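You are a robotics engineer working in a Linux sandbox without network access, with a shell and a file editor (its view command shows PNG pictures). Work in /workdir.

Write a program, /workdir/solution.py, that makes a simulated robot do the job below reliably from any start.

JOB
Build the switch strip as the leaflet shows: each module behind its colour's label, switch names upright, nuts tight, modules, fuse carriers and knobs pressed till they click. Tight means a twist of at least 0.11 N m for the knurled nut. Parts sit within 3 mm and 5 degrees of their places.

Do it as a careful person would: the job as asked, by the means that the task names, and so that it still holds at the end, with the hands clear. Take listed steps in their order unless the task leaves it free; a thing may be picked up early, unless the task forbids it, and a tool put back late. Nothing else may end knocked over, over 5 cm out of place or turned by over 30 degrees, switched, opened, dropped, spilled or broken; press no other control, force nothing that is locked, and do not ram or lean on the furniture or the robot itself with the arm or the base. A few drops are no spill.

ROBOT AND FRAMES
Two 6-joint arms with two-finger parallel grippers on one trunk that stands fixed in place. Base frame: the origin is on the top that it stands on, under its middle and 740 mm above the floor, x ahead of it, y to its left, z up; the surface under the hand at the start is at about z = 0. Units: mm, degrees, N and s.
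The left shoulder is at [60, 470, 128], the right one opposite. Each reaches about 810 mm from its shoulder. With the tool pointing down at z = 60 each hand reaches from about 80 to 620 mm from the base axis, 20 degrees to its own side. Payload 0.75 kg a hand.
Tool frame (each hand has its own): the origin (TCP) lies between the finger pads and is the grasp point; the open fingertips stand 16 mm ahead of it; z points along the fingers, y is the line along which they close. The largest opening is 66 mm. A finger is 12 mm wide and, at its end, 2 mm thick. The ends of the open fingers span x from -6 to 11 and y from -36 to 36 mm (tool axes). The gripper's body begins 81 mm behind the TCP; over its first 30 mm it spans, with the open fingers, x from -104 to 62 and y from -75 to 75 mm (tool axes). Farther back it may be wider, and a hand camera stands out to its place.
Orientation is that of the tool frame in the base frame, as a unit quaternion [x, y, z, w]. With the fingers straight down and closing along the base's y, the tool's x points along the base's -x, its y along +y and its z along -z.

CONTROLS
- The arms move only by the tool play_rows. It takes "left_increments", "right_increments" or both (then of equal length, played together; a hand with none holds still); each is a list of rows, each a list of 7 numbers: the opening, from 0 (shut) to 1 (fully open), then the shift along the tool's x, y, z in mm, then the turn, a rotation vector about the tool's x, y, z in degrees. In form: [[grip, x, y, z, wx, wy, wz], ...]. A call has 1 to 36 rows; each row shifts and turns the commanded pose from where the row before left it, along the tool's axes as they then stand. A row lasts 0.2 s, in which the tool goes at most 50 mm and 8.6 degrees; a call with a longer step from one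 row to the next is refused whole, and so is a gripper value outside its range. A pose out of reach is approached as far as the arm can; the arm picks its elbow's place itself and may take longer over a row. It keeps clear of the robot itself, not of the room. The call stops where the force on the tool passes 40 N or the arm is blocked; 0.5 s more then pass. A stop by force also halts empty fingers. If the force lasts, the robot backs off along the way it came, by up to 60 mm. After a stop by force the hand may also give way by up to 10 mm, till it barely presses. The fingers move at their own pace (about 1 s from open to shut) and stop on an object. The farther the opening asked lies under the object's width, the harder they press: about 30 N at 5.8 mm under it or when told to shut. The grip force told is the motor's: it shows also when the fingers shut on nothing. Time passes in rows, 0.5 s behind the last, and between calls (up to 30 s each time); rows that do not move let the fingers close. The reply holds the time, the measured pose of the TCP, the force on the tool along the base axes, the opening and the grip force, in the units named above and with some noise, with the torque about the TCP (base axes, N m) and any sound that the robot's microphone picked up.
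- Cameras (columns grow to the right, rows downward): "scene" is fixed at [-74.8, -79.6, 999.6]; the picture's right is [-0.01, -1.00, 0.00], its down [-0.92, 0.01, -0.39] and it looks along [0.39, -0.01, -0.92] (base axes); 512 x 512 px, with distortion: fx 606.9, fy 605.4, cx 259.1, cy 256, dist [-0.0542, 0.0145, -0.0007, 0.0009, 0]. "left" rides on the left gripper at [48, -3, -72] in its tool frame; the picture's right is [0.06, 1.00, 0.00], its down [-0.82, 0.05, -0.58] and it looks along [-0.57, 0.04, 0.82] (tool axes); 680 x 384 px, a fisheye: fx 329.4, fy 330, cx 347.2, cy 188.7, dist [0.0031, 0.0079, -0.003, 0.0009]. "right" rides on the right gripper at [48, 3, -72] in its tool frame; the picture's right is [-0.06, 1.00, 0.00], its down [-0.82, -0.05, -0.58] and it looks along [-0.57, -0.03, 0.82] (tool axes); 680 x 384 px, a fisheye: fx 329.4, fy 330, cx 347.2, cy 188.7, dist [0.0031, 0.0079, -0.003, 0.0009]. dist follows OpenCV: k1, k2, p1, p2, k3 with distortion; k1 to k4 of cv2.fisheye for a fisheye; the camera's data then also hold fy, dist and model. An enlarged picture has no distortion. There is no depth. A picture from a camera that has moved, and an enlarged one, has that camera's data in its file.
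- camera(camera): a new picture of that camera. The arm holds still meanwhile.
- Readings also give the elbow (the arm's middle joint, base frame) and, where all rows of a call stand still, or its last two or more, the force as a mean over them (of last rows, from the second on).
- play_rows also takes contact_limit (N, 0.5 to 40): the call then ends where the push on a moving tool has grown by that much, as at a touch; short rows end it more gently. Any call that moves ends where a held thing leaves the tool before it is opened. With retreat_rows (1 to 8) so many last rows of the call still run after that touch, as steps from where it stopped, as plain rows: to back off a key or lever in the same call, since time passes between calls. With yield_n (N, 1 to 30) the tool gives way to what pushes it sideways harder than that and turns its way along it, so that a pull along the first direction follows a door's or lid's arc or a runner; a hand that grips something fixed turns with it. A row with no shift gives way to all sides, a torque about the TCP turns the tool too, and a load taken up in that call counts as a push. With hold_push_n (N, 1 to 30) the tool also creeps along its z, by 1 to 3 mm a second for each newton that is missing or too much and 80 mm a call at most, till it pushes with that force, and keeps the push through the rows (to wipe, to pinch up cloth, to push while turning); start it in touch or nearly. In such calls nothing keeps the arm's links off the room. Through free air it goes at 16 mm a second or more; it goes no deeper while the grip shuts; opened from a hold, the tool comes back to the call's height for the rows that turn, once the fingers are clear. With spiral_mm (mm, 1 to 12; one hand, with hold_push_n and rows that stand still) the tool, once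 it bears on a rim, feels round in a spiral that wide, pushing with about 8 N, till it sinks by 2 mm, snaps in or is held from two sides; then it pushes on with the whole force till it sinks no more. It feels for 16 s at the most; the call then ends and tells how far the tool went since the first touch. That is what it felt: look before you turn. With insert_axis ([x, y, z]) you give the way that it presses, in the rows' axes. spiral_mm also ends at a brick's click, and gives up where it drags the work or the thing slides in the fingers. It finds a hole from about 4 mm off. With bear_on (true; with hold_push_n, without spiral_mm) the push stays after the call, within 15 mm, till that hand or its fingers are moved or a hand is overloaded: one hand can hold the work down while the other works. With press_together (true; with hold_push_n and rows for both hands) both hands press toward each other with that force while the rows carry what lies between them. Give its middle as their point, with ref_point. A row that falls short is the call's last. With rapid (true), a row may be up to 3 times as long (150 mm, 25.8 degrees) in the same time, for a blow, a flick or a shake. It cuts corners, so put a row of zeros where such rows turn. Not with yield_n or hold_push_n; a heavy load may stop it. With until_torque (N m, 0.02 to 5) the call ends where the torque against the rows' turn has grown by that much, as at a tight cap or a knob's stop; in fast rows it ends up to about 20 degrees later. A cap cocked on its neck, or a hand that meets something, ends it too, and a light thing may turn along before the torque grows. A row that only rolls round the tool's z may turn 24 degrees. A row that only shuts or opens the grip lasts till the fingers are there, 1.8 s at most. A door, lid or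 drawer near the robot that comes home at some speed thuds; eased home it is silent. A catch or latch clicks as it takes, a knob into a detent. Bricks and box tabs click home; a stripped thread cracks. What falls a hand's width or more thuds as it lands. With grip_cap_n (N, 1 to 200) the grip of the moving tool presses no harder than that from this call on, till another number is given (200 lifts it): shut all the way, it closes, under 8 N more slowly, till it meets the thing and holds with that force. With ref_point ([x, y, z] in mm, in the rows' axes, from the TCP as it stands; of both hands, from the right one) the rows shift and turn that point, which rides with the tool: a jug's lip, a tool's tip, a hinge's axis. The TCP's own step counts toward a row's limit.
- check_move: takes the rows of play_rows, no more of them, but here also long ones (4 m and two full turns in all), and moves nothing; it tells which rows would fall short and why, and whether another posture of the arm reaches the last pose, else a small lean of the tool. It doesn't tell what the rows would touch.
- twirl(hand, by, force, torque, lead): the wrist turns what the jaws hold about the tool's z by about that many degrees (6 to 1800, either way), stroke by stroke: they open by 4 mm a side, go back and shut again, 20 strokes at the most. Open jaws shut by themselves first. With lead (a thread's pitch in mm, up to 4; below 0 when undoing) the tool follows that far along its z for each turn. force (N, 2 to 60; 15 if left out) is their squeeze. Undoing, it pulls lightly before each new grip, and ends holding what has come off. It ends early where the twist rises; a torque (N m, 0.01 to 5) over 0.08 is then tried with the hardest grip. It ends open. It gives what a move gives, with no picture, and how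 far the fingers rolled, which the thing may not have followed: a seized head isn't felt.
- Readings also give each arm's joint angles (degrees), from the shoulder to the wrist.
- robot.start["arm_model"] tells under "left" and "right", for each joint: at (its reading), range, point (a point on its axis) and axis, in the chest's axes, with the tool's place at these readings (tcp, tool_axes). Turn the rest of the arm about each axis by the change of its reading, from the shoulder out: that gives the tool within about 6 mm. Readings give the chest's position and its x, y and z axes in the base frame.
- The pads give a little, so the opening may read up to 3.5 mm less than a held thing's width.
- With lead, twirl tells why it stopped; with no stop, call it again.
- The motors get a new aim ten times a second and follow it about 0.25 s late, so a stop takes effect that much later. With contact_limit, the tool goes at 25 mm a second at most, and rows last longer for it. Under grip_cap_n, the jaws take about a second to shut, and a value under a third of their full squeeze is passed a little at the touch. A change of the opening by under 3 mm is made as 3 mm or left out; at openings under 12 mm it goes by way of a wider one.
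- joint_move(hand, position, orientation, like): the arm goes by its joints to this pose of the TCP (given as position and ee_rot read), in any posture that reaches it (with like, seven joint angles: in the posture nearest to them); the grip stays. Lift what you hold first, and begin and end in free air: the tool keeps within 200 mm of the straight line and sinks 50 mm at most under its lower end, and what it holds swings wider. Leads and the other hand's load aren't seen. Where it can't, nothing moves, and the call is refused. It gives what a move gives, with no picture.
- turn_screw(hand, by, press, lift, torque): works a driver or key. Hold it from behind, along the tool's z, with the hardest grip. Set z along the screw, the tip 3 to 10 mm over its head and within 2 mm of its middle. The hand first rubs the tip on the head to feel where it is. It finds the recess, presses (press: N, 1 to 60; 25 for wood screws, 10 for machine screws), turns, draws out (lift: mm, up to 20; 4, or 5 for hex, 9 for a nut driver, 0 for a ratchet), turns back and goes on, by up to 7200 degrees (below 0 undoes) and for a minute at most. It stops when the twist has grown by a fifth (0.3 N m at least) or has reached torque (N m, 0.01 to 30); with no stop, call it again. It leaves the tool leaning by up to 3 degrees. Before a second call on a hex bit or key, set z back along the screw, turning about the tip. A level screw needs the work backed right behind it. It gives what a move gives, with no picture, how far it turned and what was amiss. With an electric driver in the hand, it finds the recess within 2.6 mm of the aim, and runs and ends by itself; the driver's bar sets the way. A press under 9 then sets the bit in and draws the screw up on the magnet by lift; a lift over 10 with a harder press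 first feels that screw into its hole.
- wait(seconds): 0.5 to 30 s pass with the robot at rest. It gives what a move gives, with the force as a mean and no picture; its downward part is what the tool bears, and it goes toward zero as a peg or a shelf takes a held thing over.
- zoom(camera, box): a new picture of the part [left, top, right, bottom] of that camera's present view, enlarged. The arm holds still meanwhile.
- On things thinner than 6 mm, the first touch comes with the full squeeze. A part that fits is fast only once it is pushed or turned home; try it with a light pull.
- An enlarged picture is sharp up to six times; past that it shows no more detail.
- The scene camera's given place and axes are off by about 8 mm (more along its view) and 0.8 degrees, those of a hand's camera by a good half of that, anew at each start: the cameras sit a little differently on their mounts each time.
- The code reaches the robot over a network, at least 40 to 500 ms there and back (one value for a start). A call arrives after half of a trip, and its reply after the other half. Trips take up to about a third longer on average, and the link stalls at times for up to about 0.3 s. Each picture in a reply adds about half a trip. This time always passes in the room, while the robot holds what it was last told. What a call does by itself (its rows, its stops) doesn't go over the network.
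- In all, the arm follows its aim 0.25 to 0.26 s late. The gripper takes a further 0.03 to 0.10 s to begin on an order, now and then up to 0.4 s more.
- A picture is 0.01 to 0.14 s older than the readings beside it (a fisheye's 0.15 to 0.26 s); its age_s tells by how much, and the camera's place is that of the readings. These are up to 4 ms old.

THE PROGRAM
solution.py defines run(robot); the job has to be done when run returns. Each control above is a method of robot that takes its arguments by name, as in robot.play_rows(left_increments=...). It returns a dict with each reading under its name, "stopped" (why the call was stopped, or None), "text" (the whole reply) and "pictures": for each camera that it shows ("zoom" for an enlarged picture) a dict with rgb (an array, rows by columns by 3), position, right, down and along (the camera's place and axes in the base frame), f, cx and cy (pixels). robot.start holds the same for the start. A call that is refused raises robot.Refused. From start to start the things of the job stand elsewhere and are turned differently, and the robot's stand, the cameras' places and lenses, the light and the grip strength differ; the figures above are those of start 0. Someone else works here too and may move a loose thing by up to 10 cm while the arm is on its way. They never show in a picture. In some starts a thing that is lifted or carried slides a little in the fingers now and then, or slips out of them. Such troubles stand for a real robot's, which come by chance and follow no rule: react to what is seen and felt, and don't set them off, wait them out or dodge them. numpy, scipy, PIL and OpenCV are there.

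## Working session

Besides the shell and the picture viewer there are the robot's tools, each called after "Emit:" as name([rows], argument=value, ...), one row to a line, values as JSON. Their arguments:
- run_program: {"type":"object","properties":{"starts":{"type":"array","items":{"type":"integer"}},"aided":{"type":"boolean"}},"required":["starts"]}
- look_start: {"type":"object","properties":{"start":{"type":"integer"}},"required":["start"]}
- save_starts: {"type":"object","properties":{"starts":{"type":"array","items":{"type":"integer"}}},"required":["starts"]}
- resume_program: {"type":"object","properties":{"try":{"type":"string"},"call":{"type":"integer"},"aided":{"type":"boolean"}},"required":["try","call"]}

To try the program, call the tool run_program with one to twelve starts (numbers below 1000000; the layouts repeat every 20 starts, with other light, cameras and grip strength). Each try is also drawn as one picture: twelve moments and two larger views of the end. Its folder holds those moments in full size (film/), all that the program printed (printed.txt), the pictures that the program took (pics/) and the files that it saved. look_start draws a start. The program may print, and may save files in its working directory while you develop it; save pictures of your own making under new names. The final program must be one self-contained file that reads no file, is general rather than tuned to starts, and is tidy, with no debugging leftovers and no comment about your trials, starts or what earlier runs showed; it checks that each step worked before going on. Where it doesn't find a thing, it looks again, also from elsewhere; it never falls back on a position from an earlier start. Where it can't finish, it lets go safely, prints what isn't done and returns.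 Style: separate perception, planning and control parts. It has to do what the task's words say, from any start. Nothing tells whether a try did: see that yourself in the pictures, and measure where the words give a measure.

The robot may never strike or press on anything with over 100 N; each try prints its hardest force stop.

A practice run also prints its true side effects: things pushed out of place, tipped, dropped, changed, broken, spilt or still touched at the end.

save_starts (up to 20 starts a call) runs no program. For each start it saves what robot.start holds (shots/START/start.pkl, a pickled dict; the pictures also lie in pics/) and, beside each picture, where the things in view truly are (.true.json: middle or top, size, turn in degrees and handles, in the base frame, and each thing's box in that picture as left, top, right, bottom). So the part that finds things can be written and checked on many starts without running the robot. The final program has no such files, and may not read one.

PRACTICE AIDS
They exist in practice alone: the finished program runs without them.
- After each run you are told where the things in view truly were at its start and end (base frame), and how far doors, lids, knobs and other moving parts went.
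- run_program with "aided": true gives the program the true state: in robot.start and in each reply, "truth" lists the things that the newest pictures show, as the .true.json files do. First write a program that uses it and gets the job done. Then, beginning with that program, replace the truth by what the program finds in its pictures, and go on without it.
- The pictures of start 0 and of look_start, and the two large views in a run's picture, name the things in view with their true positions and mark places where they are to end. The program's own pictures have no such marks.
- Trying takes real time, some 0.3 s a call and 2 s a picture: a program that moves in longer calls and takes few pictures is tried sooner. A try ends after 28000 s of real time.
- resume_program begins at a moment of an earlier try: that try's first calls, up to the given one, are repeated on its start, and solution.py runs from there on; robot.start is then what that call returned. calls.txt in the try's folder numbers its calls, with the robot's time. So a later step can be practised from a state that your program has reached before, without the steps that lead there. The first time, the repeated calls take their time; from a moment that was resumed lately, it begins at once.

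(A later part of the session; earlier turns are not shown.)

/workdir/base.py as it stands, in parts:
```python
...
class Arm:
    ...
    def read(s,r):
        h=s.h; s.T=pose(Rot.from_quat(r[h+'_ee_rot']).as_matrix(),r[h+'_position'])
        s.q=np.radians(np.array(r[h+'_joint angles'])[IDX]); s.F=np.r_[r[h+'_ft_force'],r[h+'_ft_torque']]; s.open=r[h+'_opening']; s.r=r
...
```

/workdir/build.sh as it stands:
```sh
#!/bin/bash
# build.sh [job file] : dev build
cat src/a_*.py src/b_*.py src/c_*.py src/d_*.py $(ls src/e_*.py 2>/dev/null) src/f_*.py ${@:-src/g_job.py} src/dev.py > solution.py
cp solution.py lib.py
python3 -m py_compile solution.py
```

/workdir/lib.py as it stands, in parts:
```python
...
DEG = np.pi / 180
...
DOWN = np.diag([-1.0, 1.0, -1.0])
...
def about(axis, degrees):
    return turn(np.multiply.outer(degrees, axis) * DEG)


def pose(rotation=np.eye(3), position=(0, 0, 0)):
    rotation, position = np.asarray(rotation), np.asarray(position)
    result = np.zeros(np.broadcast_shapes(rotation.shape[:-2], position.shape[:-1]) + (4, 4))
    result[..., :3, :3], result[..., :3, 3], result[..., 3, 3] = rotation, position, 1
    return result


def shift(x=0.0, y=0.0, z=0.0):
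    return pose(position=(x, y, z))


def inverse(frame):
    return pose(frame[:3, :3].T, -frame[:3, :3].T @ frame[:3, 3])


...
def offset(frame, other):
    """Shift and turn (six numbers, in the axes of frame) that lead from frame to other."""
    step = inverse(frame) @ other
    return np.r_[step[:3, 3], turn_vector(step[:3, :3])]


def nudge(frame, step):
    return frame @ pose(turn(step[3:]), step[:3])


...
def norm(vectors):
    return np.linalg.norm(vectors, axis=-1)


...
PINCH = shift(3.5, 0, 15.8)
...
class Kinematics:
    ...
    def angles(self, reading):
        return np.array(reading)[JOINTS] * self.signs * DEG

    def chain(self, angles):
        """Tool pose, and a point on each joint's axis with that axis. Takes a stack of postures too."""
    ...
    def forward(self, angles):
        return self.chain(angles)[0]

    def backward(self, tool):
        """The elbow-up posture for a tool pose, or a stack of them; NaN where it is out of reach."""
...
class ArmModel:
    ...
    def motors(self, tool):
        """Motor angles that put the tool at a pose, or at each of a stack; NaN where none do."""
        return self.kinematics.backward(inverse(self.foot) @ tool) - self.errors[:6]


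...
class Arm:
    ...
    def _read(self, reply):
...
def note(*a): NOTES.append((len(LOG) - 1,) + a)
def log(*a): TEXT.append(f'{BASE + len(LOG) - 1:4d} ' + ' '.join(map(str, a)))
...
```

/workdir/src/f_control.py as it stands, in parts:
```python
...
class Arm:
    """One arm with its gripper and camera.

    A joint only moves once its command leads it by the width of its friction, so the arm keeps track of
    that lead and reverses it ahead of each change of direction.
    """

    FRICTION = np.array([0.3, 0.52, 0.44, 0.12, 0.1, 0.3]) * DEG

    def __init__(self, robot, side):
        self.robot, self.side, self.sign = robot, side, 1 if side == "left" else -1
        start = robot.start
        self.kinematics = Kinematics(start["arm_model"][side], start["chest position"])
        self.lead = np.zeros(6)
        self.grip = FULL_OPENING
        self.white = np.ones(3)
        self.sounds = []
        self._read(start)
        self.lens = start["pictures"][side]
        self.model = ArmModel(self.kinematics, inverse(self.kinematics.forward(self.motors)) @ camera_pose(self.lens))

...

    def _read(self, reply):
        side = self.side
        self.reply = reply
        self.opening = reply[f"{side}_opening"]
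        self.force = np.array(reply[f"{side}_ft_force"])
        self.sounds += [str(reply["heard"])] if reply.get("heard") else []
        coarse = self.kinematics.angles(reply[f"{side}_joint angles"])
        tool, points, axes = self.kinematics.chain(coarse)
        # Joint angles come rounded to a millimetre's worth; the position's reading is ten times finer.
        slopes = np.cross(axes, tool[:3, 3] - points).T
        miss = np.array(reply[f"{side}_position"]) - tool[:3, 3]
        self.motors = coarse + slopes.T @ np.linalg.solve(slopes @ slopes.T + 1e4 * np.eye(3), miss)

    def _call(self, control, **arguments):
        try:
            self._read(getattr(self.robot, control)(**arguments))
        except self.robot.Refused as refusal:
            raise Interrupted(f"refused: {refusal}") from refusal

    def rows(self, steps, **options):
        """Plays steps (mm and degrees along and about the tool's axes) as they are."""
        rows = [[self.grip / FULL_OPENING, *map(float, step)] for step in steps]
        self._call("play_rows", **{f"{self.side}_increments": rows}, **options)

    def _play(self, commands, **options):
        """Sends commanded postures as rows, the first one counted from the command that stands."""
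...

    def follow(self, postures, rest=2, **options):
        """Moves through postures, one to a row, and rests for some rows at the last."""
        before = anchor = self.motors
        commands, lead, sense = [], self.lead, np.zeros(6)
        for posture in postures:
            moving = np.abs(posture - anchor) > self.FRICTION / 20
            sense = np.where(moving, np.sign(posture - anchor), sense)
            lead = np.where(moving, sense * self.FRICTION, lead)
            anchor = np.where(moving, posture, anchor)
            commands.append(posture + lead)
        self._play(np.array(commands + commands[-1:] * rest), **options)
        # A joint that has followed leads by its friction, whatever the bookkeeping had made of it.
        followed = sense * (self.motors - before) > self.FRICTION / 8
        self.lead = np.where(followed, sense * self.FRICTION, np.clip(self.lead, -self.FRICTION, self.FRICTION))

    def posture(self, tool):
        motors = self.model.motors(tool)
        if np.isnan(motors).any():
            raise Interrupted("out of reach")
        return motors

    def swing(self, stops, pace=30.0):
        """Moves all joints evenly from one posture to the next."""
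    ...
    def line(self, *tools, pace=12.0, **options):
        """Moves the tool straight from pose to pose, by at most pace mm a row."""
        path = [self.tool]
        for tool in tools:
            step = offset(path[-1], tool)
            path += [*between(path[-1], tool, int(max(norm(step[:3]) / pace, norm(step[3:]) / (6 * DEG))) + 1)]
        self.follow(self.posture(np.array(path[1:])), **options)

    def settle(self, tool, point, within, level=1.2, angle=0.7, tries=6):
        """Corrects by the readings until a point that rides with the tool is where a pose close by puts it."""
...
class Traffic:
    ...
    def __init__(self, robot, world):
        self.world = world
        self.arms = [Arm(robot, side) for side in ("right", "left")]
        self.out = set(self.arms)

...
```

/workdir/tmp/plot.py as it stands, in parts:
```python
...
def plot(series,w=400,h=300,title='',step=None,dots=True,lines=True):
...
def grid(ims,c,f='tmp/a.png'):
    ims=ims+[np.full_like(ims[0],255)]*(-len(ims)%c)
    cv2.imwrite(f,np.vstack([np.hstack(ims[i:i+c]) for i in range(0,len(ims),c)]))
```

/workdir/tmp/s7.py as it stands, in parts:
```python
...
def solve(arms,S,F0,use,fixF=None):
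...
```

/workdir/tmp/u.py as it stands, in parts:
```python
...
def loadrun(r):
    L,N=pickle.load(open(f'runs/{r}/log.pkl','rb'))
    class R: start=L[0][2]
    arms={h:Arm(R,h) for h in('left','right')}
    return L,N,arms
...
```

View /workdir/tmp/a.png

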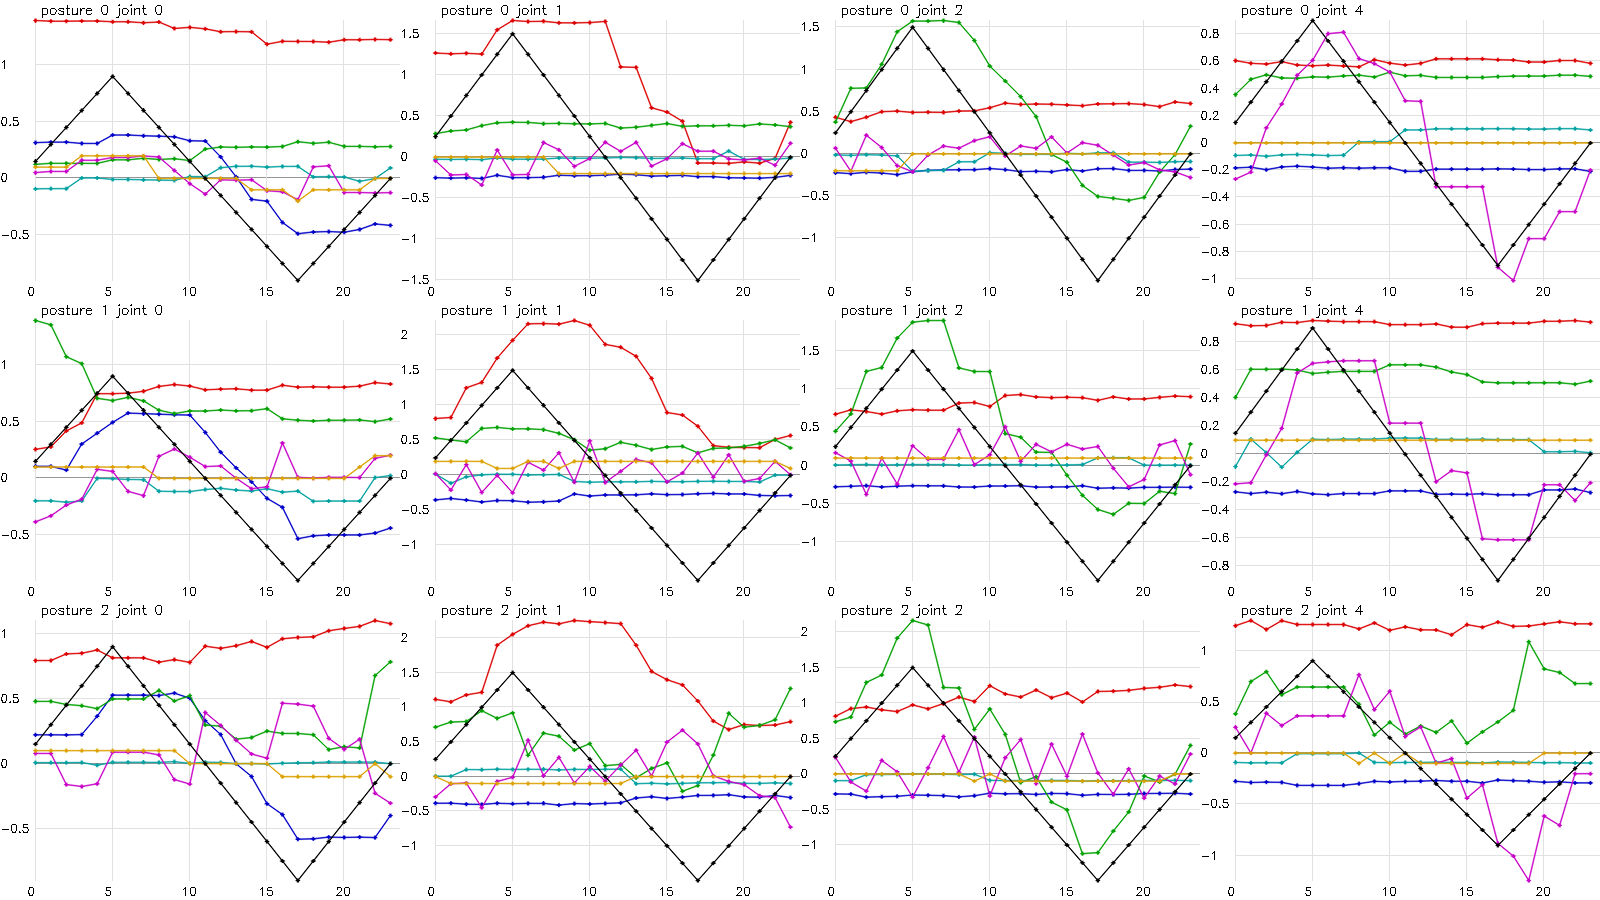

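```bash
cd /workdir && cat > tmp/j5.py <<'EOF'
from tmp.u import *
from tmp.plot import *
import os
np.set_printoptions(precision=2, suppress=True, linewidth=200)
D=[]
for r in sorted(os.listdir('runs')):
    if not r.startswith(('009','010','016','017','018','019')) or not os.path.exists(f'runs/{r}/log.pkl'): continue
    L,N,arms=loadrun(r); rows=[]
    for n,k,rep in L[1:]:
        if n!='play_rows' or 'refused' in rep or 'hold_push_n' in k: continue
        for side,a in arms.items():
            if side+'_increments' not in k: continue
            before=a.motors.copy(); a._read(rep); K=a.kinematics
            R=np.array(k[side+'_increments'])[:,1:]; R=R[np.abs(R).sum(1)>1e-6]
            if len(R)<3: continue
            t=K.forward(a.motors); back=t
            for row in R[::-1][:2]: back=back@inverse(nudge(np.eye(4),row*U))
            v=(a.motors-K.backward(back))/DEG
            tool,points,axes=K.chain(a.motors); tau=np.cross(axes[:3],points[4]-points[:3])@np.array(rep[side+'_ft_force'])/1000
            rad=norm(points[4,:2]-points[1,:2])
            rows.append(np.r_[a.sign,rad,v[:3],tau])
    rows=np.array(rows); D.append(rows)
    print(r,*[f'{"wse"[j]}{"+-"[s<0]} {np.median(rows[rows[:,2+j]*s>0.6,5+j]):5.2f}' for j in range(3) for s in(1,-1)])
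D=np.vstack(D)
grid([plot([(D[D[:,2+j]*s>0.6,1],D[D[:,2+j]*s>0.6,5+j]) for s in(1,-1)],lines=False,title='wse'[j],w=520,h=400) for j in range(3)],3)
EOF
python3 -m tmp.j5
```

```text
009_start10 w+ -0.23 w-  0.26 s+ -1.13 s-  1.23 e+ -0.99 e-  1.20
009_start2 w+ -0.35 w-  0.24 s+ -1.26 s-  1.33 e+ -0.92 e-  0.92
009_start3 w+ -0.32 w-  0.14 s+ -1.09 s-  1.23 e+ -0.96 e-  1.06
009_start4 w+ -0.22 w-  0.24 s+ -1.29 s-  1.17 e+ -1.05 e-  1.10
009_start5 w+ -0.27 w-  0.22 s+ -1.06 s-  1.12 e+ -0.93 e-  1.05
009_start6 w+ -0.20 w-  0.31 s+ -1.16 s-  1.39 e+ -0.82 e-  0.87
009_start7 w+ -0.28 w-  0.20 s+ -1.24 s-  1.36 e+ -0.88 e-  0.82
009_start8 w+ -0.31 w-  0.20 s+ -1.08 s-  0.89 e+ -1.03 e-  0.73
009_start9 w+ -0.13 w-  0.39 s+ -1.25 s-  1.25 e+ -0.79 e-  1.01
010_start11 w+ -0.21 w-  0.43 s+ -0.79 s-  1.38 e+ -0.91 e-  0.56
010_start12 w+ -0.20 w-  0.22 s+ -1.15 s-  1.47 e+ -0.98 e-  1.02
010_start13 w+ -0.24 w-  0.28 s+ -1.13 s-  1.41 e+ -0.84 e-  0.95
010_start14 w+ -0.30 w-  0.17 s+ -1.08 s-  1.39 e+ -1.02 e-  1.13
010_start15 w+ -0.19 w-  0.16 s+ -1.07 s-  1.54 e+ -0.94 e-  1.01
010_start16 w+ -0.32 w-  0.24 s+ -0.88 s-  1.46 e+ -0.98 e-  1.07
010_start17 w+ -0.27 w-  0.25 s+ -1.24 s-  1.22 e+ -1.02 e-  0.99
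010_start18 w+ -0.30 w-  0.05 s+ -0.88 s-  1.43 e+ -0.94 e-  0.58
010_start19 w+ -0.17 w-  0.27 s+ -1.26 s-  1.39 e+ -0.90 e-  1.02
016_start20 w+ -0.21 w-   nan s+   nan s-  1.50 e+ -1.25 e-  1.32
016_start33 w+ -0.18 w-   nan s+ -0.77 s-  1.07 e+ -0.99 e-  1.03
017_start20 w+ -0.26 w-  0.32 s+ -1.00 s-  1.70 e+ -0.96 e-  1.27
017_start33 w+ -0.18 w-  0.18 s+ -1.14 s-  1.41 e+ -0.96 e-  1.03
018_start20 w+ -0.32 w-  0.34 s+ -1.05 s-  1.57 e+ -0.88 e-  1.24
018_start33 w+ -0.24 w-  0.21 s+ -0.90 s-  1.39 e+ -0.89 e-  1.07
019_start20 w+ -0.28 w-  0.42 s+ -1.11 s-  1.78 e+ -0.96 e-  1.15
019_start33 w+ -0.31 w-  0.30 s+ -0.89 s-  1.39 e+ -0.80 e-  1.17
numpy/_core/fromnumeric.py:3860: RuntimeWarning: Mean of empty slice.
  return _methods._mean(a, axis=axis, dtype=dtype,
numpy/_core/_methods.py:144: RuntimeWarning: invalid value encountered in scalar divide
  ret = ret.dtype.type(ret / rcount)
```

View /workdir/tmp/a.png

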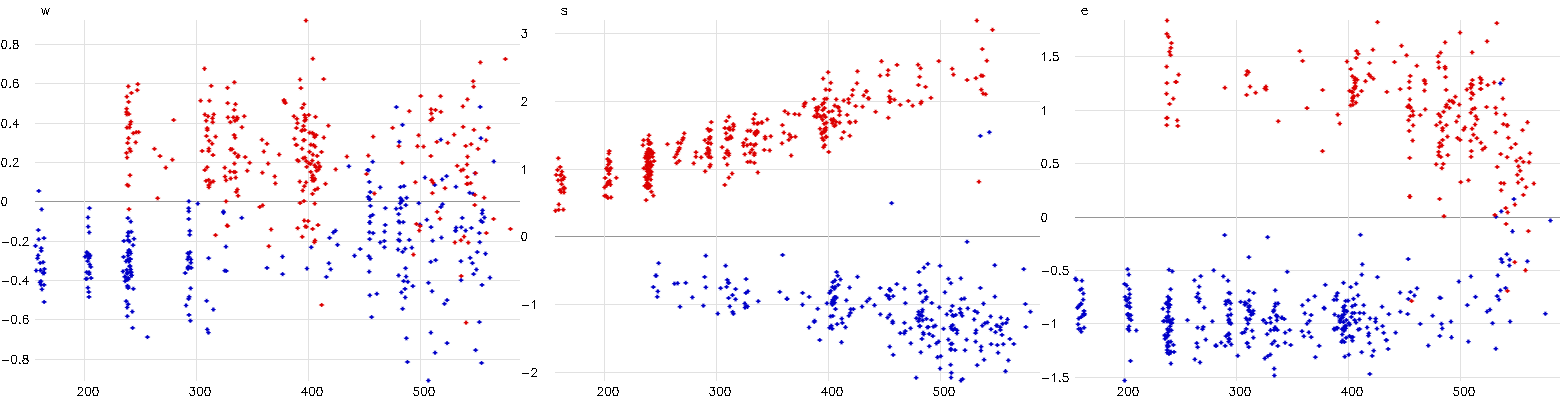

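```bash
cd /workdir && python3 - <<'EOF'
import re
s=open('src/f_control.py').read()
old=s[s.index('    FRICTION = np.array([0.3, 0.52'):s.index('    def __init__(self, robot, side):')]
s=s.replace(old,'''    STIFFNESS = np.array([1600, 2300, 2300]) / DEG     # of waist, shoulder and elbow, in N mm a radian
    BLEND = 0.6

''')
old=s[s.index('    def _read(self, reply):'):s.index('    def _call(self')]
new='''    def _read(self, reply):
        side = self.side
        self.reply = reply
        self.opening = reply[f"{side}_opening"]
        self.force = np.array(reply.get(f"{side}_mean force", reply[f"{side}_ft_force"]))
        self.sounds += [str(reply["heard"])] if reply.get("heard") else []
        coarse = self.kinematics.angles(reply[f"{side}_joint angles"])
        tool, points, axes = self.kinematics.chain(coarse)
        # Joint angles come rounded to a millimetre's worth; the position's reading is ten times finer.
        slopes = np.cross(axes, tool[:3, 3] - points).T
        miss = np.array(reply[f"{side}_position"]) - tool[:3, 3]
        self.motors = coarse + slopes.T @ np.linalg.solve(slopes @ slopes.T + 1e4 * np.eye(3), miss)
        # The force is reckoned from the motors' torque, so it tells how far each command leads its joint.
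        torques = np.cross(axes[:3], points[4] - points[:3]) @ self.force
        self.felt_lead = -(torques - (0, norm(points[4, :2] - points[1, :2]), 120)) / self.STIFFNESS

    def friction(self, posture):
        """Half the width of each joint's dead band; the shoulder's grows with its load."""
        points = self.kinematics.chain(posture)[1]
        reach = norm(points[4, :2] - points[1, :2])
        return np.array([0.27, 0.00145 * reach, np.interp(reach, (450, 560), (0.42, 0.25)), 0.1, 0.08, 0.25]) * DEG

'''
s=s.replace(old,new)
old=s[s.index('    def follow(self, postures'):s.index('    def posture(self, tool)')]
new='''    def follow(self, postures, rest=2, **options):
        """Moves through postures, one to a row, and rests for some rows at the last."""
        before = anchor = self.motors
        commands, lead, sense = [], self.lead, np.zeros(6)
        for posture in postures:
            friction = self.friction(posture)
            moving = np.abs(posture - anchor) > 0.02 * DEG
            sense = np.where(moving, np.sign(posture - anchor), sense)
            lead = np.where(moving, sense * friction, lead)
            anchor = np.where(moving, posture, anchor)
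            commands.append(posture + lead)
        self._play(np.array(commands + commands[-1:] * rest), **options)
        far = np.abs(self.motors - before).max() > 10 * DEG
        self.lead[:3] += (1.0 if far else self.BLEND) * (self.felt_lead - self.lead[:3])
        followed = sense * (self.motors - before) > 0.15 * DEG
        self.lead[3:] = np.where(followed, sense * friction, np.clip(self.lead, -friction, friction))[3:]

'''
s=s.replace(old,new)
open('src/f_control.py','w').write(s)
EOF
python3 - <<'EOF'
import pickle
L,N=pickle.load(open('/workdir/runs/019_start20/log.pkl','rb'))
print(L[64][2].keys())
EOF
cat > e7.py <<'EOF'
def run(robot):
    arm = Arm(robot, "right"); left = Arm(robot, "left")
    left.swing([np.array([3, -22, 108, 0, 94, 0]) * DEG])
    rng = np.random.default_rng(1); point = PINCH[:3, 3]
    for k in range(36):
        r = (330, 480, 560, 600)[k % 4]; az = rng.uniform(55, 80) * DEG if r > 400 else rng.uniform(20, 70) * DEG
        variant = k // 4 % 3; arm.BLEND = (0.25, 0.6, 1.0)[variant]
        goal = pose(about(Z, rng.uniform(-30, 30)) @ DOWN, (60 + r * np.cos(az), -470 + r * np.sin(az), 95 if r < 590 else 85))
        arm.swing([arm.posture(shift(z=40) @ goal) - np.eye(6)[1] * 8 * DEG, arm.posture(shift(z=40) @ goal)])
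        errs = []
        def err():
            m = offset(goal @ PINCH, arm.tool @ PINCH); w = goal[:3, :3] @ m[:3]
            errs.append(np.r_[w[0] * np.cos(az) + w[1] * np.sin(az), -w[0] * np.sin(az) + w[1] * np.cos(az), w[2], norm(m[3:]) / DEG])
        arm.line(shift(z=6) @ goal, pace=6)
        arm.line(goal, pace=2); err()
        for i in range(5):
            arm.settle(goal, point, 0.01, 0.01, angle=2, tries=1); err()
        note('srv', r, variant, np.array(errs), arm.motors[2] / DEG)
        arm.line(shift(z=40) @ goal)
EOF
./build.sh e7.py; cat > tmp/j6.py <<'EOF'
from tmp.u import *
L,N=pickle.load(open(f'runs/{sys.argv[1]}/log.pkl','rb')); N=[n for n in N if n[1]=='srv']
for r in sorted({n[2] for n in N}):
  for v in sorted({n[3] for n in N}):
    E=np.array([n[4] for n in N if n[2]==r and n[3]==v])
    print(r,v,'elbow %.0f'%[n[5] for n in N if n[2]==r][0],'first',np.sqrt((E[:,0]**2).mean(0)),'mean',E[:,0].mean(0),'later rms',np.sqrt((E[:,1:]**2).mean((0,1))),'max',np.abs(E[:,1:]).max((0,1)))
EOF
```

```text
dict_keys(['stopped', 'text', 'clock', 'left_position', 'left_ee_rot', 'left_ft_force', 'left_mean force', 'left_ft_torque', 'left_opening', 'left_gripper_force', 'left_joint angles', 'left_elbow', 'right_position', 'right_ee_rot', 'right_ft_force', 'right_mean force', 'right_ft_torque', 'right_opening', 'right_gripper_force', 'right_joint angles', 'right_elbow', "right joints allow a turn about the tool's z of", 'chest position', 'chest axes', 'truth', 'pictures'])
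```

Emit:
run_program(starts=[20])

```text
start 20: the program ran to its end; ended at 53 s after 28 calls; force stops 0; side effects: none; picture: runs/023_start20/film.png
truly, at the start (base frame, mm): brass fascia middle [446.0, -132.0, 7.0], turned -89.0 degrees; red switch module middle [432.0, -339.0, 20.0], turned -100.0 degrees; yellow switch module middle [363.0, 101.0, 20.0], turned -115.0 degrees; blue switch module middle [139.0, 102.0, 20.0], turned -93.0 degrees; green switch module middle [254.0, 78.0, 20.0], turned -85.0 degrees; white pilot lamp middle [327.0, -411.0, 12.0], turned 113.0 degrees; orange fuse holder middle [284.0, 201.0, 12.0], turned 50.0 degrees; brown fuse holder middle [206.0, -229.0, 12.0], turned -44.0 degrees; black dimmer module middle [138.0, -285.0, 30.0], turned -119.0 degrees; teal dimmer module middle [415.0, 177.0, 12.0], turned -7.0 degrees; orange fuse carrier middle [311.0, -299.0, 14.0], turned -55.0 degrees; brown fuse carrier middle [298.0, -228.0, 14.0], turned -125.0 degrees; knurled nut middle [287.0, -6.0, 5.0], turned -113.0 degrees; knurled nut middle [293.0, -75.0, 5.0], turned -108.0 degrees; dimmer knob middle [292.0, -156.0, 9.0], turned -111.0 degrees; dimmer knob middle [231.0, 2.0, 9.0], turned -82.0 degrees
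truly, at the end (base frame, mm): brass fascia middle [446.0, -132.0, 7.0], turned -89.0 degrees; red switch module middle [432.0, -339.0, 20.0], turned -100.0 degrees; yellow switch module middle [363.0, 101.0, 20.0], turned -115.0 degrees; blue switch module middle [139.0, 102.0, 20.0], turned -93.0 degrees; green switch module middle [254.0, 78.0, 20.0], turned -85.0 degrees; white pilot lamp middle [327.0, -411.0, 12.0], turned 113.0 degrees; orange fuse holder middle [284.0, 201.0, 12.0], turned 50.0 degrees; brown fuse holder middle [206.0, -229.0, 12.0], turned -44.0 degrees; black dimmer module middle [138.0, -285.0, 30.0], turned -119.0 degrees; teal dimmer module middle [415.0, 177.0, 12.0], turned -7.0 degrees; orange fuse carrier middle [311.0, -299.0, 14.0], turned -55.0 degrees; brown fuse carrier middle [298.0, -228.0, 14.0], turned -125.0 degrees; knurled nut middle [287.0, -6.0, 5.0], turned -113.0 degrees; knurled nut middle [293.0, -75.0, 5.0], turned -108.0 degrees; dimmer knob middle [292.0, -156.0, 9.0], turned -111.0 degrees; dimmer knob middle [231.0, 2.0, 9.0], turned -82.0 degrees
Traceback (most recent call last):
  File "solution.py", line 1783, in run
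    _run(Logged(robot))
    ~~~~^^^^^^^^^^^^^^^
  File "solution.py", line 1714, in run
    arm.swing([arm.posture(shift(z=40) @ goal) - np.eye(6)[1] * 8 * DEG, arm.posture(shift(z=40) @ goal)])
               ~~~~~~~~~~~^^^^^^^^^^^^^^^^^^^^
  File "solution.py", line 1367, in posture
    raise Interrupted("out of reach")
<run_path>.Interrupted: out of reach

cpu 0
```

```bash
cd /workdir; python3 -m tmp.j6 $(ls runs | tail -1)
```

```text
330 0 elbow 116 first [0.5 0.  0.5 0.4] mean [0.5 0.  0.5 0.4] later rms [0.1 0.1 0.2 0.4] max [0.1 0.1 0.2 0.4]
480 0 elbow 77 first [1.4 0.3 0.3 0.4] mean [1.4 0.3 0.3 0.4] later rms [0.5 0.4 0.2 0.3] max [0.8 0.5 0.3 0.5]
560 0 elbow 42 first [0.8 0.5 0.4 0.2] mean [0.8 0.5 0.4 0.2] later rms [1.  0.4 1.2 0.3] max [1.5 0.6 2.1 0.5]
```

```bash
cd /workdir && sed -i 's/r = (330, 480, 560, 600)/r = (400, 490, 540, 572)/; s/95 if r < 590 else 85/85/; s/range(36)/range(48)/' e7.py && ./build.sh e7.py
```

```text
(no output)
```

Emit:
run_program(starts=[20])

```text
start 20: the program ran to its end; ended at 798 s after 433 calls; force stops 0; side effects: none; picture: runs/024_start20/film.png
truly, at the start (base frame, mm): brass fascia middle [446.0, -132.0, 7.0], turned -89.0 degrees; red switch module middle [432.0, -339.0, 20.0], turned -100.0 degrees; yellow switch module middle [363.0, 101.0, 20.0], turned -115.0 degrees; blue switch module middle [139.0, 102.0, 20.0], turned -93.0 degrees; green switch module middle [254.0, 78.0, 20.0], turned -85.0 degrees; white pilot lamp middle [327.0, -411.0, 12.0], turned 113.0 degrees; orange fuse holder middle [284.0, 201.0, 12.0], turned 50.0 degrees; brown fuse holder middle [206.0, -229.0, 12.0], turned -44.0 degrees; black dimmer module middle [138.0, -285.0, 30.0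], turned -119.0 degrees; teal dimmer module middle [415.0, 177.0, 12.0], turned -7.0 degrees; orange fuse carrier middle [311.0, -299.0, 14.0], turned -55.0 degrees; brown fuse carrier middle [298.0, -228.0, 14.0], turned -125.0 degrees; knurled nut middle [287.0, -6.0, 5.0], turned -113.0 degrees; knurled nut middle [293.0, -75.0, 5.0], turned -108.0 degrees; dimmer knob middle [292.0, -156.0, 9.0], turned -111.0 degrees; dimmer knob middle [231.0, 2.0, 9.0], turned -82.0 degrees
truly, at the end (base frame, mm): brass fascia middle [446.0, -132.0, 7.0], turned -89.0 degrees; red switch module middle [432.0, -339.0, 20.0], turned -100.0 degrees; yellow switch module middle [363.0, 101.0, 20.0], turned -115.0 degrees; blue switch module middle [139.0, 102.0, 20.0], turned -93.0 degrees; green switch module middle [254.0, 78.0, 20.0], turned -85.0 degrees; white pilot lamp middle [327.0, -411.0, 12.0], turned 113.0 degrees; orange fuse holder middle [284.0, 201.0, 12.0], turned 50.0 degrees; brown fuse holder middle [206.0, -229.0, 12.0], turned -44.0 degrees; black dimmer module middle [138.0, -285.0, 30.0], turned -119.0 degrees; teal dimmer module middle [415.0, 177.0, 12.0], turned -7.0 degrees; orange fuse carrier middle [311.0, -299.0, 14.0], turned -55.0 degrees; brown fuse carrier middle [298.0, -228.0, 14.0], turned -125.0 degrees; knurled nut middle [287.0, -6.0, 5.0], turned -113.0 degrees; knurled nut middle [293.0, -75.0, 5.0], turned -108.0 degrees; dimmer knob middle [292.0, -156.0, 9.0], turned -111.0 degrees; dimmer knob middle [231.0, 2.0, 9.0], turned -82.0 degrees
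cpu 2
```

```bash
cd /workdir; python3 -m tmp.j6 $(ls runs | tail -1)
```

```text
400 0 elbow 101 first [1.2 0.3 1.8 0.4] mean [-0.9  0.2 -0.   0.3] later rms [0.5 0.5 0.8 0.3] max [1.6 1.5 1.4 0.6]
400 1 elbow 101 first [1.1 0.6 0.8 0.3] mean [ 0.9 -0.2  0.8  0.3] later rms [0.6 0.7 0.7 0.5] max [1.2 1.4 1.7 0.9]
400 2 elbow 101 first [0.8 0.3 0.9 0.3] mean [ 0.7 -0.   0.8  0.3] later rms [0.5 0.5 0.5 0.4] max [1.3 1.4 1.  0.6]
490 0 elbow 75 first [1.1 0.2 0.8 0.3] mean [0.5 0.2 0.4 0.2] later rms [0.9 0.6 0.8 0.4] max [2.  1.6 1.8 0.7]
490 1 elbow 75 first [1.2 0.7 1.  0.3] mean [ 0.7  0.1 -0.2  0.3] later rms [0.6 0.6 1.  0.5] max [1.5 1.1 2.3 0.7]
490 2 elbow 75 first [1.4 0.4 2.  0.3] mean [ 1.4 -0.1  1.9  0.3] later rms [0.7 0.9 0.8 0.3] max [1.4 2.2 2.  0.5]
540 0 elbow 55 first [2.9 1.1 3.1 0.6] mean [ 2.7 -0.5  2.9  0.6] later rms [1.3 0.7 1.5 0.4] max [2.9 1.3 3.9 0.8]
540 1 elbow 55 first [1.2 0.4 0.6 0.4] mean [0.5 0.1 0.5 0.3] later rms [1.1 0.8 1.2 0.5] max [2.2 2.9 2.  0.7]
540 2 elbow 55 first [1.1 1.8 2.7 0.4] mean [ 0.2 -1.  -1.3  0.3] later rms [0.8 0.9 1.2 0.4] max [1.7 1.6 3.3 0.7]
572 0 elbow 33 first [1.6 1.2 5.7 0.8] mean [-1.5 -0.3 -5.6  0.8] later rms [1.3 0.6 3.  0.5] max [2.5 1.7 7.8 0.8]
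572 1 elbow 33 first [1.4 0.8 3.2 0.3] mean [-1.3 -0.6 -1.6  0.3] later rms [1.4 0.6 2.8 0.5] max [3.5 1.1 6.3 1.1]
572 2 elbow 33 first [1.5 0.9 1.6 0.4] mean [-1.2 -0.  -0.5  0.4] later rms [1.2 0.9 3.5 0.5] max [2.2 1.5 8.5 0.9]
```

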